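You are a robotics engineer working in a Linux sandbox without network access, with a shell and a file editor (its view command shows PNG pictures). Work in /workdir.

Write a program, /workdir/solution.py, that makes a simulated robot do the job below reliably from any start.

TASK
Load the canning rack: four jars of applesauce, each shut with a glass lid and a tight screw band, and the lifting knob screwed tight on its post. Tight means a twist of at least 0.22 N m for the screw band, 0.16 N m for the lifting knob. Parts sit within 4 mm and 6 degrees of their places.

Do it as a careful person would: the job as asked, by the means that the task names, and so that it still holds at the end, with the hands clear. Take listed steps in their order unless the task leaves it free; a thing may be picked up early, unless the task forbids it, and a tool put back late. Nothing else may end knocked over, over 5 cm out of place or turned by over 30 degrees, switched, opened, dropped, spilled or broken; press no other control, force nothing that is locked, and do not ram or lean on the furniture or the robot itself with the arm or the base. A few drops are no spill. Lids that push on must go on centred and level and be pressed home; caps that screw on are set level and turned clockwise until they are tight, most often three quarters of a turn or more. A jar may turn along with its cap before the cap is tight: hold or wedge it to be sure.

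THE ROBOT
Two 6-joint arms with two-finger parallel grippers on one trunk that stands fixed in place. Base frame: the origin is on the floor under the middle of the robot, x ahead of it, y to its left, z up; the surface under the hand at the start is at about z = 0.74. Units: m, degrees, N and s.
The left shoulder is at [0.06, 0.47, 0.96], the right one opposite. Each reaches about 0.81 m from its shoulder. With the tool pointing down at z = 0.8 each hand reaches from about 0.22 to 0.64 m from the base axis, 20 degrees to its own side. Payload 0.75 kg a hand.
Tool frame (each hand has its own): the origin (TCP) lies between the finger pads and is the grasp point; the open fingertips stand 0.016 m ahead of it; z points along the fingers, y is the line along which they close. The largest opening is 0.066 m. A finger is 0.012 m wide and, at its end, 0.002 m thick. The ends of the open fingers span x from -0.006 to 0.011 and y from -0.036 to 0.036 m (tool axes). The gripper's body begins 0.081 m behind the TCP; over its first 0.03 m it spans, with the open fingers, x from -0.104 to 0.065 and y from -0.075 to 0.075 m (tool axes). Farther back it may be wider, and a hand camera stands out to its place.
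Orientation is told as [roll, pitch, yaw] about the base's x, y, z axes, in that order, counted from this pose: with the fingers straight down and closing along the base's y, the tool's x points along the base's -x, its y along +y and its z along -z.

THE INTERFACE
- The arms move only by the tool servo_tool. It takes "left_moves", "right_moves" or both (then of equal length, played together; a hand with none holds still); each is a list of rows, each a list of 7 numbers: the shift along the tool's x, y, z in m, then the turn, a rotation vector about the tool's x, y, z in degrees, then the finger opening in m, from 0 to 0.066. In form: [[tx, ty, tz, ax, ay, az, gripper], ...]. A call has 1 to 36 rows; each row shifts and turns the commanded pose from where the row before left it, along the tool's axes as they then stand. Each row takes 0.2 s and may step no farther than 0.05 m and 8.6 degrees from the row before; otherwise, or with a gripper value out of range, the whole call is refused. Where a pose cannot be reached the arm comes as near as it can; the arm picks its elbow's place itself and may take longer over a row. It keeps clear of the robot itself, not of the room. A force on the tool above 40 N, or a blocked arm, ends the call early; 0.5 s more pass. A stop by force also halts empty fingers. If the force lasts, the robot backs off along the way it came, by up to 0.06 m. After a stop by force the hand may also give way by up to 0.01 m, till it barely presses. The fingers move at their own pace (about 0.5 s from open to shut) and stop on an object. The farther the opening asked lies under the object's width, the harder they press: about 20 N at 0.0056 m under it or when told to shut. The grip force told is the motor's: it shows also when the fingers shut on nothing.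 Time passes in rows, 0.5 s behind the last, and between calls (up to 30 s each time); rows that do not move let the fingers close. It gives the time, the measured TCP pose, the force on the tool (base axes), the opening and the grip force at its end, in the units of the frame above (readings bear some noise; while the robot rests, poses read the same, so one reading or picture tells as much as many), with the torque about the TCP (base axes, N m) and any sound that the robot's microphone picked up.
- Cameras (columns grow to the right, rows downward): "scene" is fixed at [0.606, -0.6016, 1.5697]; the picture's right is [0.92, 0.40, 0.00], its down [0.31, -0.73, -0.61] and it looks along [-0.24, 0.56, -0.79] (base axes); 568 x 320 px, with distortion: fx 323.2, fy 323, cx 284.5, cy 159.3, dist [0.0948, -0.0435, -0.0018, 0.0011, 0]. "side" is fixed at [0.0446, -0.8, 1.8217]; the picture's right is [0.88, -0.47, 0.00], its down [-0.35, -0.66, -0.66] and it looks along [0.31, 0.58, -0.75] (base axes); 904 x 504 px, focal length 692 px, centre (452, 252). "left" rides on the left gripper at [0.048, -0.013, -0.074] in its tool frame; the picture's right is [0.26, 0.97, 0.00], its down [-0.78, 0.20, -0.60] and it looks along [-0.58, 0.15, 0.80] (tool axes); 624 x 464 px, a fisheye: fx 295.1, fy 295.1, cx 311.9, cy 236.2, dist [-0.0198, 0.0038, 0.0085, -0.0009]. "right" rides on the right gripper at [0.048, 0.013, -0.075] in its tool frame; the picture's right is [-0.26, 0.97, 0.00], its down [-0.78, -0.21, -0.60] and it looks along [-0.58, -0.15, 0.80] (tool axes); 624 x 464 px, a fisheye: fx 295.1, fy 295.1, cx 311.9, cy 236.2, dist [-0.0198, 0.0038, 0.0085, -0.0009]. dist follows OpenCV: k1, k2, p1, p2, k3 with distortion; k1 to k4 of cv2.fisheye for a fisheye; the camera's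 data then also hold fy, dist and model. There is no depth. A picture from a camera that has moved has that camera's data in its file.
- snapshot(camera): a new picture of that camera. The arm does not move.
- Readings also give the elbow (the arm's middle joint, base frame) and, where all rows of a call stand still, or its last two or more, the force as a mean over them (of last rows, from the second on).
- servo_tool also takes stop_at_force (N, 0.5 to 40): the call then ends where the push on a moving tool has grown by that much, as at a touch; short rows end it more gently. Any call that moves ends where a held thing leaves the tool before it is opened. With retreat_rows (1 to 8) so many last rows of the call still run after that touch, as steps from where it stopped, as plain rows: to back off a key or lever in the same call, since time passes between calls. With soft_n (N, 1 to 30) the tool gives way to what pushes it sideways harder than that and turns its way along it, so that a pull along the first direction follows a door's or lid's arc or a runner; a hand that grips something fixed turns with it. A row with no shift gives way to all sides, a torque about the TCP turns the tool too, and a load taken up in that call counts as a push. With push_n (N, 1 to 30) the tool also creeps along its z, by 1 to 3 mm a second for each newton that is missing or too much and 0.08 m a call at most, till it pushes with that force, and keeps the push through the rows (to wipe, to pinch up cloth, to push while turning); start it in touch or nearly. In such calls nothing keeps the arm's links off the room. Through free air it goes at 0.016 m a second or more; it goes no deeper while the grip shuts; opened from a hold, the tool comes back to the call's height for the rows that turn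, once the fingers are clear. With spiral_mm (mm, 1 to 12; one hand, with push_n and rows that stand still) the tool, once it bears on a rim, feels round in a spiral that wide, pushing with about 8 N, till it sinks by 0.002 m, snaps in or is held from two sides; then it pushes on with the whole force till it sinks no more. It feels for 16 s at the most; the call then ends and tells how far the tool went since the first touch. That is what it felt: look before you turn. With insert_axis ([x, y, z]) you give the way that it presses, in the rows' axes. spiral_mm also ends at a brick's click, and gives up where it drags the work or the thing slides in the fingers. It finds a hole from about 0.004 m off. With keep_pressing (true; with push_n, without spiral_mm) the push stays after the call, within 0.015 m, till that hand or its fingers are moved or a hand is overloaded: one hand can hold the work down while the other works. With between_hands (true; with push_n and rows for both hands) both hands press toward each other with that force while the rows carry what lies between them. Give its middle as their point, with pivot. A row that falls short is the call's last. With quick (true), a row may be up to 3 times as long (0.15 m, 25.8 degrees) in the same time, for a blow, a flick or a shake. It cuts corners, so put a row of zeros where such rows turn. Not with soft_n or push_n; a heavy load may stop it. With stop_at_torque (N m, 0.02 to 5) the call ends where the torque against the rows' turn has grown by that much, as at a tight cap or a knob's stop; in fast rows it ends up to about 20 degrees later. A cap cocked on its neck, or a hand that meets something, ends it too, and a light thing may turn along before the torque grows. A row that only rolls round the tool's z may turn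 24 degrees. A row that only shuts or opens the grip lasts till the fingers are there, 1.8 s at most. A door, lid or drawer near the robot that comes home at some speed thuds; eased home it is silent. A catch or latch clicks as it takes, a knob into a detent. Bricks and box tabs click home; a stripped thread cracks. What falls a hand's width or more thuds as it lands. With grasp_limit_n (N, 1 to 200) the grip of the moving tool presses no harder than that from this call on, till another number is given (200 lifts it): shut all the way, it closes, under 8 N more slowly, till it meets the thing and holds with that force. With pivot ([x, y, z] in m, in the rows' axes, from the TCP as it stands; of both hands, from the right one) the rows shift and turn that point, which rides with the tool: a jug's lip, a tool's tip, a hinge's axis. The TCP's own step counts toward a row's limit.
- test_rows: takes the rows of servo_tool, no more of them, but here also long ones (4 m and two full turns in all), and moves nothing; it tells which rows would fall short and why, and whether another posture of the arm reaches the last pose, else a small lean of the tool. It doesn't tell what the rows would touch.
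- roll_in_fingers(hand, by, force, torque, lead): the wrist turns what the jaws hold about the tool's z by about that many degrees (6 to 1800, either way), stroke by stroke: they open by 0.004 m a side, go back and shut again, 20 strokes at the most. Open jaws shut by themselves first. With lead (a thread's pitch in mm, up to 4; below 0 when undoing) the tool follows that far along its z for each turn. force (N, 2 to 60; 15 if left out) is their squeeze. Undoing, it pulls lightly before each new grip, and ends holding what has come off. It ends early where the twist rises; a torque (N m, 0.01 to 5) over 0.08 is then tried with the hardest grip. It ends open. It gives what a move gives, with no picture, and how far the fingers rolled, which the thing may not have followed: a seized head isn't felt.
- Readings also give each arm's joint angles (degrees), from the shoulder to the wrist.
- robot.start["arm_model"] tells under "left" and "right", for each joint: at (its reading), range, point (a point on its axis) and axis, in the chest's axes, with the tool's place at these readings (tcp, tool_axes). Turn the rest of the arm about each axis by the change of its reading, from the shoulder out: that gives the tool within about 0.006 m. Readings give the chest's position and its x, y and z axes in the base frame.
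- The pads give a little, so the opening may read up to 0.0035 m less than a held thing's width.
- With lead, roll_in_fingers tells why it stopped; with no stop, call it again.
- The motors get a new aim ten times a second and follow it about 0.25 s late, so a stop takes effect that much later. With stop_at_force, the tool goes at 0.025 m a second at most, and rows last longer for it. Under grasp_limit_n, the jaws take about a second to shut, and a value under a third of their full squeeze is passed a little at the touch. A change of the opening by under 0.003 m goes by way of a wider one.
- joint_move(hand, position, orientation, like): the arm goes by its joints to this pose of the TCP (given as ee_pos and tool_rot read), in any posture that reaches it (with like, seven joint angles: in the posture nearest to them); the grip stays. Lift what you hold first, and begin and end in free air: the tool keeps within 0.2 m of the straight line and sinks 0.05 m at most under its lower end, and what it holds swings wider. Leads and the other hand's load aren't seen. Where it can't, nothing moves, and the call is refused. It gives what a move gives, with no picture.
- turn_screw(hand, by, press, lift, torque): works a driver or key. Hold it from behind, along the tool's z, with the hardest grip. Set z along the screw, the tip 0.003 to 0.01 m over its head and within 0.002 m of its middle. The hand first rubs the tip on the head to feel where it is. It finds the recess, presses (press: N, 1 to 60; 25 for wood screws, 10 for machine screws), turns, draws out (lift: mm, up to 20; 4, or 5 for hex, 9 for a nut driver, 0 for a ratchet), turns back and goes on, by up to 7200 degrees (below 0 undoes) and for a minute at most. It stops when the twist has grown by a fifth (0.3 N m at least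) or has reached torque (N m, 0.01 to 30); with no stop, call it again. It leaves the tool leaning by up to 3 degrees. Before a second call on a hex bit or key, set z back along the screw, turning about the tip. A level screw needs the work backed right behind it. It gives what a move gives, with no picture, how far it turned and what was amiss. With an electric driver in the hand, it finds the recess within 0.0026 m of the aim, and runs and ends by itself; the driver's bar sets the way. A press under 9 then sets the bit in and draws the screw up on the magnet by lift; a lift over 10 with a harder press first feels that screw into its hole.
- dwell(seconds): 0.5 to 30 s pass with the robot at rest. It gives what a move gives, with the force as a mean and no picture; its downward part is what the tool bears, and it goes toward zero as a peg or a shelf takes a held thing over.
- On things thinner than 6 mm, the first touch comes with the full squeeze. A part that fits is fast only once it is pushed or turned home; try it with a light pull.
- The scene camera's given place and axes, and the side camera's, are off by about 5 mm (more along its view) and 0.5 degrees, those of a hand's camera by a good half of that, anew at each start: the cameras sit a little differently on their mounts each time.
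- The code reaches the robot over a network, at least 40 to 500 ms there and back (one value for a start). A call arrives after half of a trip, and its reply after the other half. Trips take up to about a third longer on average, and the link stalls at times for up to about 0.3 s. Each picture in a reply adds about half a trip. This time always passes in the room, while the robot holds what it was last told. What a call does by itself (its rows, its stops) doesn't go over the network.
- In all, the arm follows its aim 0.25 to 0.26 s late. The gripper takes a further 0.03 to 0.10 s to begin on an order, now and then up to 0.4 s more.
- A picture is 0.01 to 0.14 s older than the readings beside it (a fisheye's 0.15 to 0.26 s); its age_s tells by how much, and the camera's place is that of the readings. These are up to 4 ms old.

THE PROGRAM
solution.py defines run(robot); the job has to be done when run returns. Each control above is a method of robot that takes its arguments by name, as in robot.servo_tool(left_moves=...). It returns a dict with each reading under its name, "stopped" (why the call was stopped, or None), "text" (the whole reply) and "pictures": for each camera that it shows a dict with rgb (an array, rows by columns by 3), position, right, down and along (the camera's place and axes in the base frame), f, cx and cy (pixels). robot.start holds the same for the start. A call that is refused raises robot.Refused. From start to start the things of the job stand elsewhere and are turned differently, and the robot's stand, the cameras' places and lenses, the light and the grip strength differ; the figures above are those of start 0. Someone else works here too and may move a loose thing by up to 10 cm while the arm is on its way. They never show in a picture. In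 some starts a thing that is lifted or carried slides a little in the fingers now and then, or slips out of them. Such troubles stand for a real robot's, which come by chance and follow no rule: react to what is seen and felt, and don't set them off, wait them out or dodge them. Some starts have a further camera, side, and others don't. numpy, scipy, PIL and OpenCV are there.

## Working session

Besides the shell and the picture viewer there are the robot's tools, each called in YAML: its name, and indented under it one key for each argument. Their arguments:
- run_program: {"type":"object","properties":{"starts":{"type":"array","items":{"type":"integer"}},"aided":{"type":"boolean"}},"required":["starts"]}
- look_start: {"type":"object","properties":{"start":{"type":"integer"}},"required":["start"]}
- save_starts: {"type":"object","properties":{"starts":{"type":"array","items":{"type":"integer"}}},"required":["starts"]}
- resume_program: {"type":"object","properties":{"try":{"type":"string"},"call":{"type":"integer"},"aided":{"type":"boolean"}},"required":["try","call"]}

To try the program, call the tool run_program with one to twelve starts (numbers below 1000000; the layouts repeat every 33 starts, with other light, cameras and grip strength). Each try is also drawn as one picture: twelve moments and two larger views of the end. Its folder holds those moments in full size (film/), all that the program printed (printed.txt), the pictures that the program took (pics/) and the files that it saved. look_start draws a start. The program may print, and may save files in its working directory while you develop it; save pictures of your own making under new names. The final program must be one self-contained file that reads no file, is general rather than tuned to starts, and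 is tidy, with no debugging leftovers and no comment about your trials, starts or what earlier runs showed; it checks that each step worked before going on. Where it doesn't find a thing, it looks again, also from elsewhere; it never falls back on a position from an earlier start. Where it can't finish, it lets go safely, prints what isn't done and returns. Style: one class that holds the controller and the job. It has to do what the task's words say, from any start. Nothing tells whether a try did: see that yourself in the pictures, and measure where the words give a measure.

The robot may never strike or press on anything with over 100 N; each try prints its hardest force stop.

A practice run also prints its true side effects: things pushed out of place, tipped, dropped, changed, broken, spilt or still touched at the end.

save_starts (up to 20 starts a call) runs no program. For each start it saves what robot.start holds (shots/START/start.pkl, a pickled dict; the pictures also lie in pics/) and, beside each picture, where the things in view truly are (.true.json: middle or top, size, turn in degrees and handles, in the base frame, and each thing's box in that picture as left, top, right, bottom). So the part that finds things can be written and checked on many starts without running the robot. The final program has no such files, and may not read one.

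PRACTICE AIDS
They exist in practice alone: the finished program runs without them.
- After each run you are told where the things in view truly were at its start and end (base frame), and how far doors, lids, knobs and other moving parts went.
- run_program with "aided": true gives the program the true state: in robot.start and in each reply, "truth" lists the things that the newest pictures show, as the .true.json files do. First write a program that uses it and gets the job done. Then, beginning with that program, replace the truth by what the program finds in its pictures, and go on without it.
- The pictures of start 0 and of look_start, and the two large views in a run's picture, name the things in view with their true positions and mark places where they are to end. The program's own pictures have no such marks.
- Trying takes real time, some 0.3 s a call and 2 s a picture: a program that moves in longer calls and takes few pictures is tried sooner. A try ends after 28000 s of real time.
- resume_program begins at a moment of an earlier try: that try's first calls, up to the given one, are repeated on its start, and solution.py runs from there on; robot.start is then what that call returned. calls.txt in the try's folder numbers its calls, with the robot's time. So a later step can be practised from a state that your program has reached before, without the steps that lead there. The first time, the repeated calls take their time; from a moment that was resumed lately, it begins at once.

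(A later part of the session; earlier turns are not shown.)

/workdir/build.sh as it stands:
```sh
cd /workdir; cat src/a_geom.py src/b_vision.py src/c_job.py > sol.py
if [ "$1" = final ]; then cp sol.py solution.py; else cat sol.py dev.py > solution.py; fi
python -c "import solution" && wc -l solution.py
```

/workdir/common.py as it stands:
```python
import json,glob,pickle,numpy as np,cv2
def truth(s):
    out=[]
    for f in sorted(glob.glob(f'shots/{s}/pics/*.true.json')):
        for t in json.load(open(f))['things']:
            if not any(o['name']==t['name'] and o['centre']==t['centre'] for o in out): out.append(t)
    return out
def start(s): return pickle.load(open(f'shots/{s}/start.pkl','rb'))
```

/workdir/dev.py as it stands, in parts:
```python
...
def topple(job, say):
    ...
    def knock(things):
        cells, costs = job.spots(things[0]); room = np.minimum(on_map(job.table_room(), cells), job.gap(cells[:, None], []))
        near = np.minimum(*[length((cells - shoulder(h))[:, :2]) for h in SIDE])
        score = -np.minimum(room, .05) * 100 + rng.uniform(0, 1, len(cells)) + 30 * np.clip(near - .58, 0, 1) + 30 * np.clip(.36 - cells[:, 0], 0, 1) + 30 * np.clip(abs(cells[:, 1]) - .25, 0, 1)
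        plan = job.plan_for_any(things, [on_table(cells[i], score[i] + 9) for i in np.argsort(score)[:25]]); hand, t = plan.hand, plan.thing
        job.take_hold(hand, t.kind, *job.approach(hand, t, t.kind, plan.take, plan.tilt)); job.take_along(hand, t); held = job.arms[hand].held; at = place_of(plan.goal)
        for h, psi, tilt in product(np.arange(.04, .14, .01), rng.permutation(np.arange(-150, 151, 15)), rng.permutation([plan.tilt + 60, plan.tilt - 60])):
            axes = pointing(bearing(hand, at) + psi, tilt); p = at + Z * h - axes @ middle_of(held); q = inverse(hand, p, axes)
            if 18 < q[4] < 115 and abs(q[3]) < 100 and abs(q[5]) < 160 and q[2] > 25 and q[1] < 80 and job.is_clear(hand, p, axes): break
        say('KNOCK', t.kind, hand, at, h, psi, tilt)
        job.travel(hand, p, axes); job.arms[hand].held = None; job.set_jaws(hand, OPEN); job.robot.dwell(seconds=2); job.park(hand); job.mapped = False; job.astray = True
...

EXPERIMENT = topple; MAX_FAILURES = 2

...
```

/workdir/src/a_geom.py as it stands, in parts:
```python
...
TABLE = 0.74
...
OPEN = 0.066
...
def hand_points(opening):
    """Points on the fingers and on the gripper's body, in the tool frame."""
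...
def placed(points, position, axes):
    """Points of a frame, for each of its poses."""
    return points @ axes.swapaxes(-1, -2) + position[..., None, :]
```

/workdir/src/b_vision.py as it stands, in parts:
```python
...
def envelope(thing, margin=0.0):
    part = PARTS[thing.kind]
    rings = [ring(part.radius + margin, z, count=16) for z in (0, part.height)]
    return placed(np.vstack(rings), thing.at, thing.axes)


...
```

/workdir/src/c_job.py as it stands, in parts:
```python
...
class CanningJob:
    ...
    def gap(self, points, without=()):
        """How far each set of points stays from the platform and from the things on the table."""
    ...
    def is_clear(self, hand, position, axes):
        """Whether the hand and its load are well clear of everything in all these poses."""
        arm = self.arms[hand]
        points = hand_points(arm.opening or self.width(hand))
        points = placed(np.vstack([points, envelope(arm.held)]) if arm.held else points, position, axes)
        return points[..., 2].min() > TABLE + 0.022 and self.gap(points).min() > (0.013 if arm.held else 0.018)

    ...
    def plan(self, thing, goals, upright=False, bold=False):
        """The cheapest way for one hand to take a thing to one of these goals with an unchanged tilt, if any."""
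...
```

```bash
cd /workdir && sed -n 810,1188p src/c_job.py
```

```text
    def sits(self, hand, base):
        """Whether a lid or a band has stayed level as it went onto its jar, and whether the knob is on its stud."""
        held = self.arms[hand].held
        if base.kind in JARS:
            axes = self.view_of(self.snapshot(hand)).tool[1]
            return held.score > 0.65 and lean_of(axes @ held.axes[:, 2]) < 5
        return held.kind != "knob" or base is not self.rack or self.catches(hand)

    def carry_out(self, plan):
        """Pick a thing up, put it down at its goal and see that it is there."""
        hand, thing, base = plan.hand, plan.thing, plan.goal.base
        if thing.kind == "lid" and not thing.gauged:
            return self.gauge(hand, thing)
        if base is self.rack:
            self.inspect_rack(hand)
        pose = self.approach(hand, thing, thing.kind, plan.take, plan.tilt, plan.bold)
        thing.gauged = False
        self.take_hold(hand, thing.kind, *pose)
        self.take_along(hand, thing)
        self.put_down(hand, plan.goal, plan.put, plan.tilt)
        axes, thing = self.pose(hand)[1], self.let_go(hand)
        if base.kind in JARS:
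            thing, base.kind = base, "lidded" if thing.kind == "lid" else "banded"
        elif base is self.rack and thing.kind == "knob":
            self.knob_on = True
            return
        else:
            self.things.append(thing)
        self.inspect(hand, thing, axes, AHEAD)

    def set_aside(self, thing, wanted):
        """Move a thing to a free place outside the wanted ones, away from the rack's way and the right hand's work."""
        cells, costs = self.spots(thing)
        in_way = distance_to_line(cells, self.rack.at, self.rack_goal()) < RACK_RADIUS + 0.045
        in_work = (length((cells - shoulder("right"))[:, :2]) < UPRIGHT_REACH + 0.07) & (cells[:, 1] > -0.2)
        costs = costs + 10 * length(cells - thing.at) + 5 * in_way + 2 * in_work + 100 * wanted(cells)
        order = np.argsort(costs)[:120:2]
        self.carry_out(self.plan_for_any([thing], [on_table(cells[i], costs[i]) for i in order if costs[i] < 100]))

    def stand_up(self, thing, hand):
        """Take a thing that lies on its side, and set it down on its foot."""
        self.use(hand)
        self.set_jaws(hand, OPEN)
        middle, self.mapped = middle_of(thing), False
        views = [self.look_at(hand, middle, pointing(bearing(hand, middle)) @ turn(lean), AHEAD + Z * 0.06)
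                 for lean in GAUGE_LEANS]
        fit = trace_fallen(views, thing.kind, middle)
        vars(thing).update(vars(fit or thing))
        plan = fit and self.plan_lift(thing)
        if not plan:
            raise RuntimeError(f"the fallen {thing.kind} cannot be taken")
        hand, position, axes = plan.hand, plan.position, plan.axes
        up = unit(Z - axes[:, 1] * axes[2, 1])
        self.use(hand)
        self.set_jaws(hand, jaws_for(thing.kind))
        self.travel(hand, position + 0.06 * up, axes)
        self.settle(hand, position + 0.045 * up, axes, 0.001, 0.012 * up)
        self.move(hand, position + 0.008 * up, axes, 0.005)
        self.take_hold(hand, thing.kind, position, axes)
        self.take_along(hand, thing)
        self.fallen, self.mapped = [other for other in self.fallen if other is not thing], True
        self.set_down(hand)

    # Screwing

    def square_lid(self, jar):
        """Pinch a lid and its jar's neck together, crosswise, so that a lid which rests on the rim drops in."""
        position, axes = self.approach("right", jar, "shut", self.chance.uniform(20, 70))
        self.take_hold("right", "lid", np.append(position[:2], TABLE + BAND_HOLD), axes)
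        self.set_jaws("right", OPEN)
        self.roll("right", 90)
        self.grip("right", "lid")
        self.let_go("right")
        self.inspect("right", jar, self.upright("right"), AHEAD)
        self.squared = jar

    def rewind(self, hand, kind, position):
        """Let go of a cap, turn the wrist back and take hold again."""
        self.set_jaws(hand, jaws_for(kind))
        self.roll(hand, -WRIST_RANGE - self.joints(hand)[5])
        self.take_hold(hand, kind, position, self.upright(hand))

    def catches(self, hand):
        """Give the held knob a part of a turn; tells whether it then withstands a light pull."""
        self.roll(hand, 120, 16)
        position, axes = self.pose(hand)
        self.move(hand, position + Z * 0.014, axes, 0.004)
        if self.pose(hand)[0][2] > position[2] + 0.008 and self.push(hand) > -5:
            self.roll(hand, -120)
            return False
        self.move(hand, position, axes, 0.004)
        return True

    def tighten(self, hand, kind, position, step, strokes):
        """Turn a cap clockwise, stroke by stroke, until it resists with plenty of twist or all the fingers give."""
        enough, plenty = TWISTS[kind]
        for _ in range(strokes):
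            felt = peak = 0
            while self.joints(hand)[5] < WRIST_RANGE - 5 and self.holds(hand, kind):
                if felt < 0.1:
                    self.roll(hand, WRIST_RANGE - self.joints(hand)[5], step, stop_at_torque=0.13)
                self.roll(hand, 3 if felt < 0.25 else 1.5)
                felt = self.reading[hand + "_wrist_torque"][2]
                if felt > plenty or peak > max(enough, felt):
                    return
                peak = max(peak, felt)
            self.rewind(hand, kind, position)
        raise RuntimeError("the thread does not get tight")

    def side_pose(self, foot, jar):
        """The lowest clear pose in which the left hand can hold a jar from the side, above where it stands."""
        for height, yaw in product(np.arange(0.08, 0.24, 0.01), (0, -10, 10, -20, 20, -30)):
            position, axes = foot + Z * height, pointing(bearing("left", foot) + yaw, 90)
            way = position - np.outer(np.linspace(0, STANDOFF, 7), axes[:, 2])
            points = placed(hand_points(OPEN), way, axes)
            if (points[..., 2].min() > TABLE + 0.025 and self.gap(points, [jar]).min() > 0.015
                    and inverse("left", way[-1], axes, -1)[4] > -100):
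                break
        return position, axes

    def screw_band(self, jar):
        """Start a band on the table, then lift the jar by it and tighten it against the left hand."""
        position, axes = self.approach("right", jar, "shut")
        foot = np.append(position[:2], TABLE)
        self.rewind_above("right", "shut", foot + Z * BAND_HOLD, axes)
        self.roll("right", 2 * WRIST_RANGE, 20)
        self.rewind("right", "shut", np.append(self.pose("right")[0][:2], TABLE + BAND_HOLD))
        self.roll("right", 40, 20)
        hold, side = self.side_pose(foot, jar)
        low = self.pose("right")[0]
        hoist = self.hoist = Record(low=low, top=low + Z * (hold[2] - SIDE_HOLD - TABLE), hold=hold, side=side,
                                    standby=hold - STANDOFF * side[:, 2], regrips=0)
        self.swing("left", *level_pose("left"), -1)
        self.travel("left", *aloft(hoist.standby, side))
        self.travel("left", hoist.standby, side)
        self.move("right", hoist.top, self.upright("right"), 0.012)
        self.hold_from_side(jar, foot + self.pose("right")[0] - low, side)
        hoist.top = self.pose("right")[0] + Z * (TABLE + BAND_HOLD - low[2])
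        self.tighten("right", "shut", hoist.top, 5, 4)
        jar.kind, jar.at[2] = "shut", TABLE
        self.end_hoist()
        self.inspect("right", jar, pointing(bearing("right", jar.at)), AHEAD)

    def end_hoist(self):
        """Set the hanging jar back on the table, and take both hands away from it."""
        hoist = self.hoist
        if self.arms["left"].opening == 0:
            hoist.regrips += 1
            if self.width("left") > 0.04 and not self.holds("right", "shut", 0.0015) and hoist.regrips < 4:
                self.rewind("right", "shut", hoist.top)
            self.set_jaws("left", OPEN)
        if length(self.pose("left")[0] - hoist.hold) < STANDOFF - 0.01:
            self.move("left", hoist.standby, hoist.side)
        if not self.arms["right"].held:
            if self.holds("right", "shut", 0.008):
                self.lower("right", hoist.low - Z * 0.002, self.upright("right"))
            self.withdraw("right")
        self.hoist = None
        self.park("left")

    def rewind_above(self, hand, kind, position, axes):
        """Turn the open hand back to the start of its range, go down and take hold of a cap."""
        self.roll(hand, -WRIST_RANGE - self.joints(hand)[5])
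        self.take_hold(hand, kind, position, axes @ about(Z, -WRIST_RANGE - self.posture(hand, position, axes)[5]))

    def hold_from_side(self, jar, at, side):
        """Find the jar that hangs in the right hand, and grip its body with the left one."""
        fit = trace([self.view_of(self.snapshot("left"))], [SHUT_JAR], at, np.eye(3),
                    (0.004, 0.004, 0.002), 2, pivot=0.07, reaches=(20, 12, 8, 5, 3))
        if fit.score < 0.34:
            jar.kind = "lidded"
            self.take_along("right", Record(kind="band", at=at + Z * LID_SEAT, axes=np.eye(3)))
            raise RuntimeError("the jar has not come up with its band")
        hold = fit.at + SIDE_HOLD * fit.axes[:, 2]
        self.settle("left", hold - 0.05 * side[:, 2], side, 0.0012, -0.012 * side[:, 2])
        self.move("left", hold, side, 0.008)
        if length(self.pose("left")[0] - hold) > 0.008:
            raise RuntimeError("the left hand does not get round the jar")
        self.grip("left", "jar", 0.008)

    def screw_knob(self, hand):
        self.inspect_rack(hand)
        self.set_jaws(hand, jaws_for("knob"))
        position, axes = grip_pose("knob", self.rack.at + Z * 0.108, np.eye(3), bearing(hand, self.rack.at), 0)
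        self.travel(hand, position + Z * 0.04, axes)
        self.settle(hand, position + Z * 0.028, axes, 0.0007)
        self.knob_on = False
        self.rewind_above(hand, "knob", position, axes)
        self.knob_on = True
        self.tighten(hand, "knob", position, 16, 12)
        self.knob_tight = True
        self.withdraw(hand)

    # The job

    def shut_next_jar(self, jars):
        """Take the jar that is furthest along one step further."""
        stage = max(JARS.index(jar.kind) for jar in jars)
        jars = [jar for jar in jars if jar.kind == JARS[stage]]
        ready = [jar for jar in jars if self.can_screw_at(jar.at, [jar], 0.01 * (jar.kind == "jar"))]
        if not ready:
            self.bring_to_work(min(jars, key=lambda jar: length(jar.at - shoulder("right"))))
        elif ready[0].kind == "banded":
            self.screw_band(ready[0])
        elif ready[0].kind == "lidded" and ready[0] is not self.squared:
            self.square_lid(ready[0])
        else:
            kind, sink, slack = ("lid", 0.0055, 0.003) if ready[0].kind == "jar" else ("band", 0.013, 0.008)
            self.carry_out(self.plan_for_any(self.needed(kind), [seat(ready[0], Z * LID_SEAT, sink, slack)]))

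    def bring_to_work(self, jar):
        """Bring a jar to where its band can be screwed on, or clear such a place."""
        others = [thing for thing in self.things if thing is not jar and not self.in_rack(thing)]
        for movable in [[], *([other] for other in others), others]:
            cells, costs = self.spots(jar, movable)
            reach = length((cells - shoulder("right"))[:, :2])
            costs = costs + 20 * length(cells - shoulder("left")) + 40 * np.clip(reach - 0.53, 0, 1)
            order = [i for i in np.argsort(costs) if reach[i] < UPRIGHT_REACH - 0.004 and costs[i] < 19][:30]
            goals = [on_table(cells[i], costs[i]) for i in order if self.can_screw_at(cells[i], [jar, *movable], 0.016)]
            if goals and not movable:
                return self.carry_out(self.plan_for_any([jar], goals))
            if goals:
                at = goals[0].base.at
                blocker = min(movable, key=lambda thing: length(thing.at - at))
                return self.set_aside(blocker, lambda cells: length(cells - at) < 0.11)
        raise RuntimeError("there is no room to work")

    def empty_wells(self):
        """The empty wells as goals; those far from the arms are to be filled first."""
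        wells = [seat(self.rack, well + Z * PLATE, WELL_RIM - PLATE + 0.003, 0.009) for well in WELLS]
        for well in wells:
            well.cost = -150 * length(place_of(well) - shoulder(nearer_hand(place_of(well))))
        return [well for well in wells if all(length(jar.at - place_of(well)) > 0.02 for jar in self.known(*JARS))]

    def drag_rack(self, goal):
        """Clear the rack's way, then pull it by its post to where the knob can be screwed on."""
        for thing in self.things:
            way = RACK_RADIUS + PARTS[thing.kind].radius + 0.008
            if not self.in_rack(thing) and distance_to_line(thing.at, self.rack.at, goal) < way:
                return self.set_aside(thing, lambda cells: distance_to_line(cells, self.rack.at, goal) < way + 0.012)
        hand = nearer_hand(goal)
        self.inspect_rack(hand)
        self.set_jaws(hand, 0.04)
        post = self.rack.at + Z * 0.106
        axes = within_reach(hand, post + Z * 0.04, pointing(bearing(hand, post)))
        self.travel(hand, post + Z * 0.045, axes)
        self.settle(hand, post + Z * 0.035, axes, 0.002)
        self.lower(hand, post, axes)
        self.set_jaws(hand, 0)
        if not 0.004 < self.width(hand) < 0.02:
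            raise RuntimeError("the hand has missed the post")
        start = self.pose(hand)[0]
        self.move(hand, post + goal - self.rack.at, axes, 0.008)
        self.shift_rack(self.rack.at + self.pose(hand)[0] - start, self.rack.axes)
        self.set_jaws(hand, 0.04)
        self.move(hand, self.pose(hand)[0] + Z * 0.04, axes)
        self.inspect_rack(hand)

    def loose(self, kinds):
        """The things of these kinds outside the rack: the sure ones, or else those that were only glimpsed."""
        things = [thing for thing in self.things if thing.kind in kinds and not self.in_rack(thing)]
        return list(filter(is_sure, things)) or things

    def needed(self, *kinds):
        """The loose things of these kinds. If a search finds none, the whole table has to be looked over again."""
        if not self.loose(kinds):
            self.search(kinds)
        if not self.loose(kinds):
            self.mapped, self.astray = False, True
            raise RuntimeError(f"no {kinds[0]} is in sight")
        return self.loose(kinds)

    def loaded(self):
        return [jar for jar in self.known("shut", "banded") if self.rack and self.in_rack(jar)]

    def step(self):
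        """Do the next thing that the job needs."""
        if not self.mapped:
            return self.survey()
        for thing in self.fallen:
            plan = self.plan_lift(thing)
            if plan:
                return self.stand_up(thing, plan.hand)
        loose = self.needed(*JARS) if len(self.loaded()) < 4 else []
        shut = [jar for jar in loose if jar.kind == "shut"]
        unshut = [jar for jar in loose if jar.kind != "shut"]
        plans = [plan for plan in (self.plan(jar, self.empty_wells()) for jar in shut) if plan]
        in_work = [jar for jar in shut if self.can_screw_at(jar.at, [jar])]
        goal = self.rack_goal()
        if plans:
            self.carry_out(min(plans, key=lambda plan: plan.cost))
        elif unshut and in_work:
            self.set_aside(in_work[0], lambda cells: length((cells - shoulder("right"))[:, :2]) < UPRIGHT_REACH + 0.05)
        elif unshut:
            self.shut_next_jar(unshut)
        elif goal is not self.rack.at:
            self.drag_rack(goal)
        elif shut:
            self.carry_out(self.plan_for_any(shut, self.empty_wells()))
        elif not self.knob_on:
            self.carry_out(self.plan_for_any(self.needed("knob"), [seat(self.rack, Z * 0.111, 0.006, 0.006)], True))
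        else:
            self.screw_knob(nearer_hand(self.rack.at))

    def recover(self):
        """Set down what the hands still hold, and draw them back."""
        self.reading, self.squared = self.robot.dwell(seconds=0.5), None
        if self.hoist:
            self.end_hoist()
        for hand, arm in self.arms.items():
            if arm.held and self.width(hand) < 0.02:
                arm.held, self.mapped, self.astray = None, False, True
            if arm.held:
                self.set_down(hand)
            elif self.joints(hand)[4] < 0:
                self.park(hand)
            elif not arm.parked:
                self.withdraw(hand)

    def set_down(self, hand):
        """Take a held part, however it sits in the fingers, to a free place, and feel the way down till it stands."""
        held, (position, axes) = self.arms[hand].held, self.pose(hand)
        held.refuges += 1
        place = np.append((position + axes @ held.at)[:2], TABLE)
        if held.refuges < 5:
            goal, axes = self.refuge(hand)
            self.sight_goal(hand, goal, axes)
            place = place_of(goal)
            self.travel(hand, *self.holding(hand, place + Z * 0.04, axes))
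        position, axes = self.holding(hand, place, axes)
        for height in np.arange(self.pose(hand)[0][2], position[2] - 0.012, -0.004):
            self.move(hand, np.append(position[:2], height), axes)
            if self.pose(hand)[0][2] - height > 0.009 or self.push(hand) > 9:
                break
        thing = self.let_go(hand)
        thing.at = place
        self.things.append(thing)

    def refuge(self, hand):
        """A free place nearby for the held part, and the tool's axes with which it stands there."""
        held = self.arms[hand].held
        row = np.argmin(abs(TILTS[:, 0] - np.degrees(np.arcsin(-held.axes[0, 2]))))
        cells, costs = self.spots(held)
        costs = costs + 20 * length(cells - self.pose(hand)[0]) + self.chance.uniform(0, 1 + self.unease, len(costs))
        for limit, cell in product((6, 10, np.inf), cells[np.argsort(costs)]):
            stances = self.stance_costs(hand, held.kind, cell, np.eye(3), [], limit > 6)[row]
            if stances.min() < limit:
                return on_table(cell), pointing(bearing(hand, cell) + YAWS[row, stances.argmin()], TILTS[row, 0])
        raise RuntimeError(f"there is no room to set the {held.kind} down")

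    def missing(self):
        """What is not done, in words."""
        count = 4 - len(self.loaded())
        return [f"{count} jars are not shut and loaded"] * (count > 0) + ["the knob is not tight"] * (not self.knob_tight)

    def run(self):
        failures, troubled = [], False
        for _ in range(150):
            try:
                if troubled:
                    self.recover()
                    troubled = False
                if self.missing() and len(failures) <= MAX_FAILURES:
                    self.step()
                    self.unease *= 0.7
                    continue
                for hand in SIDE:
                    self.park(hand)
                break
            except Exception as trouble:
                failures.append(trouble)
                troubled, self.unease = True, self.unease + 1
        if self.missing():
            print("Not done:", "; ".join(self.missing()), *(f"({trouble})" for trouble in failures[-1:]))


def run(robot):
    CanningJob(robot).run()
```

```bash
cd /workdir && python - <<'E'
s=open('dev.py').read()
old="        for h, psi, tilt in product(np.arange(.04, .14, .01), rng.permutation(np.arange(-150, 151, 15)), rng.permutation([plan.tilt + 60, plan.tilt - 60])):"
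new="        more = 72 if t.kind == 'knob' else 60\n        def clear(p, axes):\n            pts = placed(np.vstack([hand_points(OPEN), envelope(held)]), p, axes); return pts[:, 2].min() > TABLE + (.005 if t.kind == 'knob' else .015) and job.gap(pts).min() > .013\n        for h, psi, tilt in product(np.arange(.024, .14, .006), rng.permutation(np.arange(-150, 151, 15)), rng.permutation([plan.tilt + more, plan.tilt - more])):"
assert old in s
s=s.replace(old,new).replace("q[1] < 80 and job.is_clear(hand, p, axes): break","q[1] < 80 and clear(p, axes): break").replace("MAX_FAILURES = 2","MAX_FAILURES = 3")
open('dev.py','w').write(s)
E
sh build.sh && time python osim.py | grep -c FAIL
```

```text
2012 solution.py
1
real	0m56.481s
user	1m45.196s
sys	0m0.282s
```

run_program:
  starts: [198,201,205,208,211,214,217,220,223,226,227,230]
  aided: true

```text
start 198: the program ran to its end; ended at 1308 s after 536 calls; force stops 0; side effects: none; picture: runs/037_start198/film.png
truly, at the start (base frame, m): canning rack middle [0.555, -0.006, 0.798], turned -89.0 degrees; preserving jar middle [0.496, 0.163, 0.774], turned 93.0 degrees; glass lid middle [0.356, -0.13, 0.754], turned 86.0 degrees; preserving jar middle [0.48, 0.255, 0.774], turned -150.0 degrees; glass lid middle [0.36, -0.336, 0.746], turned 152.0 degrees; preserving jar middle [0.593, 0.188, 0.774], turned -144.0 degrees; glass lid middle [0.531, -0.169, 0.754], turned -123.0 degrees; preserving jar middle [0.369, 0.178, 0.774], turned -113.0 degrees; glass lid middle [0.625, -0.167, 0.754], turned 90.0 degrees; screw band middle [0.323, -0.257, 0.75], turned -94.0 degrees; screw band middle [0.44, -0.27, 0.75], turned 87.0 degrees; screw band middle [0.529, -0.271, 0.75], turned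 -31.0 degrees; screw band middle [0.616, -0.289, 0.75], turned -93.0 degrees; lifting knob middle [0.367, -0.039, 0.757], turned 3.0 degrees; gear head middle [0.448, -0.385, 0.766], turned -90.0 degrees; lid board middle [0.508, -0.167, 0.744], turned 90.0 degrees
truly, at the end (base frame, m): canning rack middle [0.555, -0.006, 0.798], turned -89.0 degrees; preserving jar middle [0.331, 0.068, 0.774], turned 50.0 degrees; glass lid middle [0.356, -0.13, 0.754], turned 86.0 degrees; preserving jar middle [0.48, 0.255, 0.774], turned -150.0 degrees; glass lid middle [0.36, -0.336, 0.746], turned 152.0 degrees; preserving jar middle [0.593, 0.188, 0.774], turned -144.0 degrees; glass lid middle [0.331, 0.068, 0.809], turned 112.0 degrees; preserving jar middle [0.369, 0.178, 0.774], turned -113.0 degrees; glass lid middle [0.625, -0.167, 0.754], turned 90.0 degrees; screw band middle [0.323, -0.257, 0.75], turned -94.0 degrees; screw band middle [0.331, 0.068, 0.808], turned -152.0 degrees; screw band middle [0.529, -0.271, 0.75], turned -31.0 degrees; screw band middle [0.616, -0.289, 0.75], turned -93.0 degrees; lifting knob middle [0.565, 0.136, 0.757], turned -61.0 degrees; lid board middle [0.508, -0.167, 0.744], turned 90.0 degrees; leaflet middle [0.828, -0.023, 0.873], turned -88.0 degrees
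END [] calls 536 troubles 2

start 201: the program ran to its end; ended at 1228 s after 502 calls; force stops 0; side effects: none; picture: runs/037_start201/film.png
truly, at the start (base frame, m): canning rack middle [0.484, 0.056, 0.798], turned -97.0 degrees; preserving jar middle [0.429, 0.323, 0.774], turned 13.0 degrees; glass lid middle [0.297, -0.083, 0.751], turned 150.0 degrees; preserving jar middle [0.325, 0.277, 0.774], turned 32.0 degrees; glass lid middle [0.32, 0.024, 0.746], turned -4.0 degrees; preserving jar middle [0.531, 0.228, 0.774], turned -173.0 degrees; glass lid middle [0.705, -0.236, 0.746], turned 96.0 degrees; preserving jar middle [0.545, 0.328, 0.774], turned 140.0 degrees; glass lid middle [0.575, -0.117, 0.754], turned 90.0 degrees; screw band middle [0.336, -0.201, 0.75], turned 78.0 degrees; screw band middle [0.315, -0.322, 0.75], turned 105.0 degrees; screw band middle [0.431, -0.253, 0.75], turned 177.0 degrees; screw band middle [0.582, -0.228, 0.75], turned 147.0 degrees; lifting knob middle [0.44, 0.222, 0.757], turned -128.0 degrees; lid board middle [0.458, -0.117, 0.744], turned 90.0 degrees; gear head middle [0.398, -0.335, 0.766], turned -90.0 degrees
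truly, at the end (base frame, m): canning rack middle [0.484, 0.056, 0.798], turned -97.0 degrees; preserving jar middle [0.429, 0.323, 0.774], turned 13.0 degrees; glass lid middle [0.296, -0.082, 0.751], turned 153.0 degrees; preserving jar middle [0.325, 0.277, 0.774], turned 32.0 degrees; glass lid middle [0.376, -0.196, 0.809], turned -72.0 degrees; preserving jar middle [0.531, 0.228, 0.774], turned -173.0 degrees; glass lid middle [0.705, -0.236, 0.746], turned 96.0 degrees; preserving jar middle [0.376, -0.196, 0.774], turned 109.0 degrees; glass lid middle [0.575, -0.115, 0.754], turned 90.0 degrees; screw band middle [0.376, -0.196, 0.808], turned 25.0 degrees; screw band middle [0.315, -0.322, 0.75], turned 105.0 degrees; screw band middle [0.431, -0.253, 0.75], turned 177.0 degrees; screw band middle [0.582, -0.228, 0.75], turned 147.0 degrees; lifting knob middle [0.401, 0.19, 0.756], turned 92.0 degrees; lid board middle [0.458, -0.113, 0.744], turned 90.0 degrees; leaflet middle [0.762, 0.037, 0.873], turned -96.0 degrees
END [] calls 502 troubles 2

start 205: the program ran to its end; ended at 1193 s after 486 calls; force stops 0; side effects: none; picture: runs/037_start205/film.png
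truly, at the start (base frame, m): canning rack middle [0.606, -0.051, 0.798], turned -89.0 degrees; preserving jar middle [0.578, 0.127, 0.774], turned 82.0 degrees; glass lid middle [0.371, -0.284, 0.746], turned -122.0 degrees; preserving jar middle [0.455, 0.204, 0.774], turned 66.0 degrees; glass lid middle [0.604, -0.23, 0.754], turned 160.0 degrees; preserving jar middle [0.706, 0.207, 0.774], turned -59.0 degrees; glass lid middle [0.423, -0.049, 0.746], turned 145.0 degrees; preserving jar middle [0.59, 0.213, 0.774], turned -108.0 degrees; glass lid middle [0.713, -0.238, 0.753], turned -166.0 degrees; screw band middle [0.386, -0.426, 0.75], turned 162.0 degrees; screw band middle [0.489, -0.336, 0.75], turned -38.0 degrees; screw band middle [0.581, -0.334, 0.75], turned 76.0 degrees; screw band middle [0.685, -0.346, 0.75], turned 35.0 degrees; lifting knob middle [0.454, 0.106, 0.757], turned -95.0 degrees; gear head middle [0.498, -0.435, 0.766], turned -90.0 degrees; lid board middle [0.558, -0.217, 0.744], turned 90.0 degrees
truly, at the end (base frame, m): canning rack middle [0.607, -0.051, 0.798], turned -89.0 degrees; preserving jar middle [0.578, 0.127, 0.774], turned 82.0 degrees; glass lid middle [0.423, -0.119, 0.809], turned -29.0 degrees; preserving jar middle [0.423, -0.119, 0.774], turned -141.0 degrees; glass lid middle [0.604, -0.23, 0.754], turned 160.0 degrees; preserving jar middle [0.706, 0.207, 0.774], turned -59.0 degrees; glass lid middle [0.423, -0.049, 0.746], turned 145.0 degrees; preserving jar middle [0.59, 0.213, 0.774], turned -108.0 degrees; glass lid middle [0.713, -0.237, 0.753], turned -166.0 degrees; screw band middle [0.423, -0.119, 0.808], turned 126.0 degrees; screw band middle [0.489, -0.336, 0.75], turned -38.0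 degrees; screw band middle [0.581, -0.334, 0.75], turned 76.0 degrees; screw band middle [0.685, -0.346, 0.75], turned 35.0 degrees; lifting knob middle [0.492, 0.172, 0.757], turned -112.0 degrees; lid board middle [0.558, -0.218, 0.744], turned 90.0 degrees; leaflet middle [0.876, -0.021, 0.873], turned -89.0 degrees
END [] calls 486 troubles 2

start 208: the program ran to its end; ended at 1239 s after 499 calls; force stops 0; side effects: none; picture: runs/037_start208/film.png
truly, at the start (base frame, m): canning rack middle [0.541, 0.099, 0.798], turned -86.0 degrees; preserving jar middle [0.376, 0.29, 0.774], turned -169.0 degrees; glass lid middle [0.34, 0.005, 0.746], turned -136.0 degrees; preserving jar middle [0.387, 0.399, 0.774], turned 142.0 degrees; glass lid middle [0.335, -0.265, 0.746], turned -97.0 degrees; preserving jar middle [0.637, 0.33, 0.774], turned -179.0 degrees; glass lid middle [0.367, 0.095, 0.746], turned -128.0 degrees; preserving jar middle [0.536, 0.263, 0.774], turned -85.0 degrees; glass lid middle [0.625, -0.067, 0.754], turned 90.0 degrees; screw band middle [0.362, -0.185, 0.75], turned 80.0 degrees; screw band middle [0.452, -0.192, 0.75], turned -41.0 degrees; screw band middle [0.547, -0.203, 0.75], turned 102.0 degrees; screw band middle [0.636, -0.239, 0.75], turned 169.0 degrees; lifting knob middle [0.343, 0.186, 0.757], turned 21.0 degrees; lid board middle [0.508, -0.067, 0.744], turned 90.0 degrees; gear head middle [0.448, -0.285, 0.766], turned -90.0 degrees
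truly, at the end (base frame, m): canning rack middle [0.541, 0.099, 0.798], turned -86.0 degrees; preserving jar middle [0.44, -0.145, 0.774], turned 164.0 degrees; glass lid middle [0.44, -0.146, 0.809], turned -145.0 degrees; preserving jar middle [0.387, 0.399, 0.774], turned 142.0 degrees; glass lid middle [0.335, -0.265, 0.746], turned -97.0 degrees; preserving jar middle [0.637, 0.33, 0.774], turned -179.0 degrees; glass lid middle [0.367, 0.095, 0.746], turned -128.0 degrees; preserving jar middle [0.466, 0.325, 0.774], turned -29.0 degrees; glass lid middle [0.625, -0.067, 0.754], turned 90.0 degrees; screw band middle [0.362, -0.185, 0.75], turned 80.0 degrees; screw band middle [0.44, -0.145, 0.808], turned -55.0 degrees; screw band middle [0.547, -0.203, 0.75], turned 102.0 degrees; screw band middle [0.636, -0.239, 0.75], turned 169.0 degrees; lifting knob middle [0.378, 0.182, 0.757], turned -106.0 degrees; lid board middle [0.508, -0.067, 0.744], turned 90.0 degrees; motor unit middle [0.558, -0.28, 0.8], turned -90.0 degrees
END [] calls 499 troubles 1

start 211: the program ran to its end; ended at 1322 s after 510 calls; force stops 0; side effects: none; picture: runs/037_start211/film.png
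truly, at the start (base frame, m): canning rack middle [0.451, -0.038, 0.798], turned -90.0 degrees; preserving jar middle [0.373, 0.125, 0.774], turned 121.0 degrees; glass lid middle [0.297, -0.118, 0.746], turned -88.0 degrees; preserving jar middle [0.341, 0.215, 0.774], turned -175.0 degrees; glass lid middle [0.31, -0.248, 0.754], turned 8.0 degrees; preserving jar middle [0.511, 0.125, 0.774], turned -167.0 degrees; glass lid middle [0.687, -0.297, 0.746], turned -142.0 degrees; preserving jar middle [0.517, 0.221, 0.774], turned -39.0 degrees; glass lid middle [0.524, -0.24, 0.754], turned -28.0 degrees; screw band middle [0.319, -0.358, 0.75], turned -82.0 degrees; screw band middle [0.401, -0.341, 0.75], turned -2.0 degrees; screw band middle [0.485, -0.343, 0.75], turned 0.0 degrees; screw band middle [0.593, -0.325, 0.75], turned 85.0 degrees; lifting knob middle [0.288, 0.05, 0.757], turned 157.0 degrees; lid board middle [0.437, -0.232, 0.744], turned 89.0 degrees; gear head middle [0.398, -0.435, 0.766], turned -90.0 degrees
truly, at the end (base frame, m): canning rack middle [0.451, -0.038, 0.798], turned -90.0 degrees; preserving jar middle [0.291, 0.011, 0.774], turned -114.0 degrees; glass lid middle [0.297, -0.118, 0.746], turned -88.0 degrees; preserving jar middle [0.418, 0.197, 0.774], turned 79.0 degrees; glass lid middle [0.31, -0.248, 0.754], turned 8.0 degrees; preserving jar middle [0.511, 0.125, 0.774], turned -167.0 degrees; glass lid middle [0.687, -0.297, 0.746], turned -142.0 degrees; preserving jar middle [0.517, 0.221, 0.774], turned -39.0 degrees; glass lid middle [0.29, 0.01, 0.809], turned 140.0 degrees; screw band middle [0.319, -0.358, 0.75], turned -82.0 degrees; screw band middle [0.401, -0.341, 0.75], turned -2.0 degrees; screw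 band middle [0.485, -0.343, 0.75], turned 0.0 degrees; screw band middle [0.291, 0.011, 0.808], turned 176.0 degrees; lifting knob middle [0.317, 0.083, 0.757], turned 174.0 degrees; lid board middle [0.437, -0.232, 0.744], turned 89.0 degrees; leaflet middle [0.775, -0.01, 0.873], turned -90.0 degrees
END [] calls 510 troubles 1

start 214: the program ran to its end; ended at 1166 s after 475 calls; force stops 0; side effects: none; picture: runs/037_start214/film.png
truly, at the start (base frame, m): canning rack middle [0.488, 0.01, 0.798], turned -86.0 degrees; preserving jar middle [0.452, 0.176, 0.774], turned 86.0 degrees; glass lid middle [0.316, -0.26, 0.746], turned 93.0 degrees; preserving jar middle [0.318, 0.067, 0.774], turned -119.0 degrees; glass lid middle [0.316, -0.046, 0.746], turned -82.0 degrees; preserving jar middle [0.602, 0.228, 0.774], turned 121.0 degrees; glass lid middle [0.408, -0.19, 0.754], turned -102.0 degrees; preserving jar middle [0.436, 0.261, 0.774], turned 103.0 degrees; glass lid middle [0.536, -0.189, 0.754], turned 3.0 degrees; screw band middle [0.322, -0.347, 0.75], turned -61.0 degrees; screw band middle [0.415, -0.304, 0.75], turned 86.0 degrees; screw band middle [0.503, -0.261, 0.75], turned 91.0 degrees; screw band middle [0.642, -0.262, 0.75], turned 16.0 degrees; lifting knob middle [0.315, 0.18, 0.757], turned -161.0 degrees; gear head middle [0.398, -0.385, 0.766], turned -90.0 degrees; motor unit middle [0.508, -0.38, 0.8], turned -90.0 degrees
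truly, at the end (base frame, m): canning rack middle [0.488, 0.01, 0.798], turned -86.0 degrees; preserving jar middle [0.537, 0.189, 0.774], turned 57.0 degrees; glass lid middle [0.316, -0.26, 0.746], turned 93.0 degrees; preserving jar middle [0.337, 0.05, 0.774], turned -166.0 degrees; glass lid middle [0.316, -0.046, 0.746], turned -82.0 degrees; preserving jar middle [0.602, 0.228, 0.774], turned 121.0 degrees; glass lid middle [0.337, 0.049, 0.809], turned -117.0 degrees; preserving jar middle [0.436, 0.262, 0.774], turned 103.0 degrees; glass lid middle [0.536, -0.189, 0.754], turned 3.0 degrees; screw band middle [0.322, -0.347, 0.75], turned -61.0 degrees; screw band middle [0.415, -0.304, 0.75], turned 86.0 degrees; screw band middle [0.337, 0.05, 0.808], turned -23.0 degrees; screw band middle [0.642, -0.262, 0.75], turned 16.0 degrees; lifting knob middle [0.379, 0.196, 0.757], turned -131.0 degrees; lid board middle [0.426, -0.167, 0.744], turned 95.0 degrees; leaflet middle [0.766, 0.055, 0.873], turned -88.0 degrees
END [] calls 475 troubles 1

start 217: the program ran to its end; ended at 1181 s after 485 calls; force stops 0; side effects: none; picture: runs/037_start217/film.png
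truly, at the start (base frame, m): canning rack middle [0.486, 0.048, 0.798], turned -88.0 degrees; preserving jar middle [0.324, 0.279, 0.774], turned 164.0 degrees; glass lid middle [0.612, -0.151, 0.753], turned 133.0 degrees; preserving jar middle [0.325, 0.153, 0.774], turned 115.0 degrees; glass lid middle [0.421, -0.133, 0.754], turned -93.0 degrees; preserving jar middle [0.594, 0.252, 0.774], turned -6.0 degrees; glass lid middle [0.338, -0.124, 0.754], turned -170.0 degrees; preserving jar middle [0.487, 0.268, 0.774], turned 53.0 degrees; glass lid middle [0.313, 0.025, 0.746], turned 16.0 degrees; screw band middle [0.301, -0.296, 0.75], turned 90.0 degrees; screw band middle [0.328, -0.213, 0.75], turned 92.0 degrees; screw band middle [0.454, -0.216, 0.75], turned 71.0 degrees; screw band middle [0.681, -0.254, 0.75], turned -52.0 degrees; lifting knob middle [0.583, 0.328, 0.757], turned -95.0 degrees; motor unit middle [0.508, -0.33, 0.8], turned -90.0 degrees; gear head middle [0.398, -0.335, 0.766], turned -90.0 degrees
truly, at the end (base frame, m): canning rack middle [0.486, 0.048, 0.798], turned -88.0 degrees; preserving jar middle [0.324, 0.279, 0.774], turned 164.0 degrees; glass lid middle [0.612, -0.151, 0.753], turned 133.0 degrees; preserving jar middle [0.616, -0.271, 0.774], turned -171.0 degrees; glass lid middle [0.421, -0.133, 0.754], turned -93.0 degrees; preserving jar middle [0.594, 0.252, 0.774], turned -6.0 degrees; glass lid middle [0.338, -0.124, 0.754], turned -170.0 degrees; preserving jar middle [0.485, 0.228, 0.774], turned 173.0 degrees; glass lid middle [0.616, -0.271, 0.809], turned 92.0 degrees; screw band middle [0.616, -0.271, 0.808], turned 94.0 degrees; screw band middle [0.328, -0.213, 0.75], turned 92.0 degrees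; screw band middle [0.454, -0.216, 0.75], turned 71.0 degrees; screw band middle [0.681, -0.254, 0.75], turned -52.0 degrees; lifting knob middle [0.4, 0.26, 0.758], turned 151.0 degrees; lid board middle [0.458, -0.117, 0.744], turned 90.0 degrees; leaflet middle [0.764, 0.039, 0.873], turned -89.0 degrees
END [] calls 485 troubles 2

start 220: the program ran to its end; ended at 796 s after 325 calls; force stops 0; side effects: none; picture: runs/037_start220/film.png
truly, at the start (base frame, m): canning rack middle [0.501, -0.053, 0.798], turned -85.0 degrees; preserving jar middle [0.467, 0.13, 0.774], turned -148.0 degrees; glass lid middle [0.29, -0.168, 0.746], turned -128.0 degrees; preserving jar middle [0.294, 0.099, 0.774], turned 167.0 degrees; glass lid middle [0.303, -0.065, 0.746], turned 27.0 degrees; preserving jar middle [0.578, 0.132, 0.774], turned -179.0 degrees; glass lid middle [0.44, -0.255, 0.754], turned 164.0 degrees; preserving jar middle [0.354, 0.185, 0.774], turned -168.0 degrees; glass lid middle [0.605, -0.23, 0.754], turned 169.0 degrees; screw band middle [0.318, -0.344, 0.75], turned 149.0 degrees; screw band middle [0.413, -0.351, 0.75], turned -54.0 degrees; screw band middle [0.724, -0.328, 0.75], turned 35.0 degrees; screw band middle [0.566, -0.353, 0.75], turned 91.0 degrees; lifting knob middle [0.29, 0.013, 0.757], turned 115.0 degrees; gear head middle [0.398, -0.435, 0.766], turned -90.0 degrees; motor unit middle [0.508, -0.43, 0.8], turned -90.0 degrees
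truly, at the end (base frame, m): canning rack middle [0.501, -0.053, 0.798], turned -85.0 degrees; preserving jar middle [0.515, 0.211, 0.774], turned -147.0 degrees; glass lid middle [0.29, -0.168, 0.746], turned -128.0 degrees; preserving jar middle [0.417, 0.143, 0.774], turned -4.0 degrees; glass lid middle [0.303, -0.065, 0.746], turned 27.0 degrees; preserving jar middle [0.578, 0.132, 0.774], turned -179.0 degrees; glass lid middle [0.417, 0.144, 0.809], turned 53.0 degrees; preserving jar middle [0.354, 0.185, 0.774], turned -168.0 degrees; glass lid middle [0.605, -0.23, 0.754], turned 169.0 degrees; screw band middle [0.417, 0.143, 0.808], turned -45.0 degrees; screw band middle [0.413, -0.351, 0.75], turned -54.0 degrees; screw band middle [0.724, -0.328, 0.75], turned 35.0 degrees; screw band middle [0.566, -0.353, 0.75], turned 91.0 degrees; lifting knob middle [0.395, 0.05, 0.757], turned -147.0 degrees; lid board middle [0.462, -0.232, 0.744], turned 89.0 degrees; leaflet middle [0.774, -0.012, 0.873], turned -92.0 degrees
END [] calls 325 troubles 0

start 223: the program ran to its end; ended at 1335 s after 481 calls; force stops 0; side effects: none; picture: runs/037_start223/film.png
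truly, at the start (base frame, m): canning rack middle [0.518, -0.002, 0.798], turned -86.0 degrees; preserving jar middle [0.49, 0.168, 0.774], turned 73.0 degrees; glass lid middle [0.321, -0.163, 0.746], turned -125.0 degrees; preserving jar middle [0.379, 0.24, 0.774], turned -84.0 degrees; glass lid middle [0.731, -0.31, 0.746], turned 96.0 degrees; preserving jar middle [0.59, 0.183, 0.774], turned -77.0 degrees; glass lid middle [0.547, -0.167, 0.754], turned 90.0 degrees; preserving jar middle [0.587, 0.269, 0.774], turned -78.0 degrees; glass lid middle [0.645, -0.163, 0.754], turned -61.0 degrees; screw band middle [0.437, -0.272, 0.75], turned 131.0 degrees; screw band middle [0.35, 0.019, 0.75], turned 140.0 degrees; screw band middle [0.528, -0.278, 0.75], turned 108.0 degrees; screw band middle [0.609, -0.25, 0.75], turned 90.0 degrees; lifting knob middle [0.343, 0.151, 0.757], turned 151.0 degrees; lid board middle [0.508, -0.167, 0.744], turned 90.0 degrees; gear head middle [0.448, -0.385, 0.766], turned -90.0 degrees
truly, at the end (base frame, m): canning rack middle [0.518, -0.002, 0.798], turned -86.0 degrees; preserving jar middle [0.49, 0.168, 0.774], turned 73.0 degrees; glass lid middle [0.341, 0.099, 0.809], turned -138.0 degrees; preserving jar middle [0.341, 0.099, 0.774], turned 32.0 degrees; glass lid middle [0.731, -0.31, 0.746], turned 96.0 degrees; preserving jar middle [0.59, 0.183, 0.774], turned -77.0 degrees; glass lid middle [0.547, -0.167, 0.754], turned 90.0 degrees; preserving jar middle [0.587, 0.269, 0.774], turned -78.0 degrees; glass lid middle [0.645, -0.163, 0.754], turned -61.0 degrees; screw band middle [0.341, 0.099, 0.808], turned 53.0 degrees; screw band middle [0.35, 0.019, 0.75], turned 140.0 degrees; screw band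 middle [0.528, -0.278, 0.75], turned 108.0 degrees; screw band middle [0.609, -0.25, 0.75], turned 90.0 degrees; lifting knob middle [0.439, 0.198, 0.758], turned -172.0 degrees; lid board middle [0.508, -0.167, 0.744], turned 90.0 degrees; leaflet middle [0.814, -0.003, 0.873], turned -92.0 degrees
END [] calls 481 troubles 2

start 226: the program ran to its end; ended at 2047 s after 860 calls; force stops 0; side effects: none; picture: runs/037_start226/film.png
truly, at the start (base frame, m): canning rack middle [0.49, 0.013, 0.798], turned -86.0 degrees; preserving jar middle [0.332, 0.089, 0.774], turned 91.0 degrees; glass lid middle [0.314, -0.093, 0.746], turned -70.0 degrees; preserving jar middle [0.317, 0.188, 0.774], turned 12.0 degrees; glass lid middle [0.409, -0.172, 0.754], turned 11.0 degrees; preserving jar middle [0.58, 0.238, 0.774], turned -89.0 degrees; glass lid middle [0.497, -0.167, 0.754], turned 90.0 degrees; preserving jar middle [0.429, 0.186, 0.774], turned -95.0 degrees; glass lid middle [0.57, -0.199, 0.754], turned 36.0 degrees; screw band middle [0.304, -0.324, 0.75], turned -67.0 degrees; screw band middle [0.411, -0.291, 0.75], turned -108.0 degrees; screw band middle [0.527, -0.285, 0.75], turned 98.0 degrees; screw band middle [0.651, -0.332, 0.75], turned 66.0 degrees; lifting knob middle [0.287, 0.001, 0.757], turned -52.0 degrees; gear head middle [0.398, -0.385, 0.766], turned -90.0 degrees; lid board middle [0.458, -0.167, 0.744], turned 90.0 degrees
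truly, at the end (base frame, m): canning rack middle [0.491, 0.013, 0.798], turned -86.0 degrees; preserving jar middle [0.54, -0.03, 0.779], turned 29.0 degrees; glass lid middle [0.314, -0.093, 0.746], turned -70.0 degrees; preserving jar middle [0.534, 0.063, 0.779], turned -12.0 degrees; glass lid middle [0.541, -0.03, 0.814], turned -27.0 degrees; preserving jar middle [0.58, 0.238, 0.774], turned -89.0 degrees; glass lid middle [0.534, 0.062, 0.814], turned 131.0 degrees; preserving jar middle [0.287, 0.01, 0.774], turned 32.0 degrees; glass lid middle [0.57, -0.199, 0.754], turned 36.0 degrees; screw band middle [0.534, 0.063, 0.813], turned -141.0 degrees; screw band middle [0.54, -0.03, 0.813], turned -163.0 degrees; screw band middle [0.527, -0.285, 0.75], turned 98.0 degrees; screw band middle [0.651, -0.332, 0.75], turned 66.0 degrees; lifting knob middle [0.462, 0.152, 0.757], turned 158.0 degrees; lid board middle [0.458, -0.167, 0.744], turned 90.0 degrees; leaflet middle [0.764, 0.028, 0.873], turned -90.0 degrees
END [] calls 860 troubles 2

start 227: the program ran to its end; ended at 1153 s after 452 calls; force stops 0; side effects: none; picture: runs/037_start227/film.png
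truly, at the start (base frame, m): canning rack middle [0.511, -0.029, 0.798], turned -81.0 degrees; preserving jar middle [0.598, 0.196, 0.774], turned 125.0 degrees; glass lid middle [0.287, -0.213, 0.754], turned 91.0 degrees; preserving jar middle [0.292, 0.216, 0.774], turned -79.0 degrees; glass lid middle [0.393, -0.299, 0.746], turned -91.0 degrees; preserving jar middle [0.387, 0.193, 0.774], turned -61.0 degrees; glass lid middle [0.667, -0.329, 0.746], turned 88.0 degrees; preserving jar middle [0.486, 0.19, 0.774], turned 107.0 degrees; glass lid middle [0.544, -0.235, 0.754], turned 5.0 degrees; screw band middle [0.287, -0.3, 0.75], turned 98.0 degrees; screw band middle [0.496, -0.354, 0.75], turned 94.0 degrees; screw band middle [0.32, -0.418, 0.75], turned -118.0 degrees; screw band middle [0.584, -0.377, 0.75], turned -160.0 degrees; lifting knob middle [0.316, 0.097, 0.757], turned -172.0 degrees; lid board middle [0.404, -0.21, 0.744], turned 91.0 degrees; gear head middle [0.398, -0.435, 0.766], turned -90.0 degrees
truly, at the end (base frame, m): canning rack middle [0.511, -0.029, 0.798], turned -81.0 degrees; preserving jar middle [0.598, 0.196, 0.774], turned 125.0 degrees; glass lid middle [0.287, -0.213, 0.754], turned 91.0 degrees; preserving jar middle [0.337, -0.072, 0.774], turned -96.0 degrees; glass lid middle [0.393, -0.299, 0.746], turned -91.0 degrees; preserving jar middle [0.387, 0.193, 0.774], turned -61.0 degrees; glass lid middle [0.667, -0.329, 0.746], turned 88.0 degrees; preserving jar middle [0.486, 0.19, 0.774], turned 107.0 degrees; glass lid middle [0.336, -0.071, 0.809], turned 166.0 degrees; screw band middle [0.337, -0.072, 0.808], turned 151.0 degrees; screw band middle [0.496, -0.354, 0.75], turned 94.0 degrees;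 screw band middle [0.32, -0.418, 0.75], turned -118.0 degrees; screw band middle [0.584, -0.377, 0.75], turned -160.0 degrees; lifting knob middle [0.51, 0.118, 0.757], turned -39.0 degrees; lid board middle [0.405, -0.21, 0.744], turned 91.0 degrees; leaflet middle [0.764, -0.02, 0.873], turned -87.0 degrees
END [] calls 452 troubles 1

start 230: the program ran to its end; ended at 2005 s after 848 calls; force stops 0; side effects: none; picture: runs/037_start230/film.png
truly, at the start (base frame, m): canning rack middle [0.584, 0.003, 0.798], turned -87.0 degrees; preserving jar middle [0.509, 0.198, 0.774], turned 101.0 degrees; glass lid middle [0.389, -0.166, 0.751], turned 48.0 degrees; preserving jar middle [0.426, 0.259, 0.774], turned 97.0 degrees; glass lid middle [0.559, -0.159, 0.754], turned 130.0 degrees; preserving jar middle [0.661, 0.174, 0.774], turned -120.0 degrees; glass lid middle [0.491, -0.278, 0.746], turned 95.0 degrees; preserving jar middle [0.586, 0.277, 0.774], turned 7.0 degrees; glass lid middle [0.67, -0.158, 0.754], turned 91.0 degrees; screw band middle [0.41, -0.353, 0.75], turned -31.0 degrees; screw band middle [0.391, -0.012, 0.75], turned 46.0 degrees; screw band middle [0.761, -0.296, 0.75], turned 30.0 degrees; screw band middle [0.658, -0.29, 0.75], turned 46.0 degrees; lifting knob middle [0.406, 0.069, 0.757], turned 178.0 degrees; gear head middle [0.498, -0.385, 0.766], turned -90.0 degrees; lid board middle [0.553, -0.16, 0.744], turned 91.0 degrees
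truly, at the end (base frame, m): canning rack middle [0.584, 0.003, 0.798], turned -87.0 degrees; preserving jar middle [0.634, -0.042, 0.779], turned 132.0 degrees; glass lid middle [0.633, -0.041, 0.814], turned 113.0 degrees; preserving jar middle [0.393, -0.282, 0.774], turned 121.0 degrees; glass lid middle [0.393, -0.282, 0.809], turned -175.0 degrees; preserving jar middle [0.39, -0.05, 0.774], turned -151.0 degrees; glass lid middle [0.628, 0.052, 0.814], turned 96.0 degrees; preserving jar middle [0.629, 0.052, 0.779], turned -106.0 degrees; glass lid middle [0.67, -0.158, 0.754], turned 91.0 degrees; screw band middle [0.634, -0.042, 0.813], turned -47.0 degrees; screw band middle [0.629, 0.052, 0.813], turned 17.0 degrees; screw band middle [0.761, -0.296, 0.75], turned 30.0 degrees; screw band middle [0.393, -0.282, 0.808], turned 98.0 degrees; lifting knob middle [0.605, 0.185, 0.757], turned 152.0 degrees; lid board middle [0.553, -0.16, 0.744], turned 91.0 degrees; leaflet middle [0.839, 0.061, 0.873], turned -86.0 degrees
END [] calls 848 troubles 0
```

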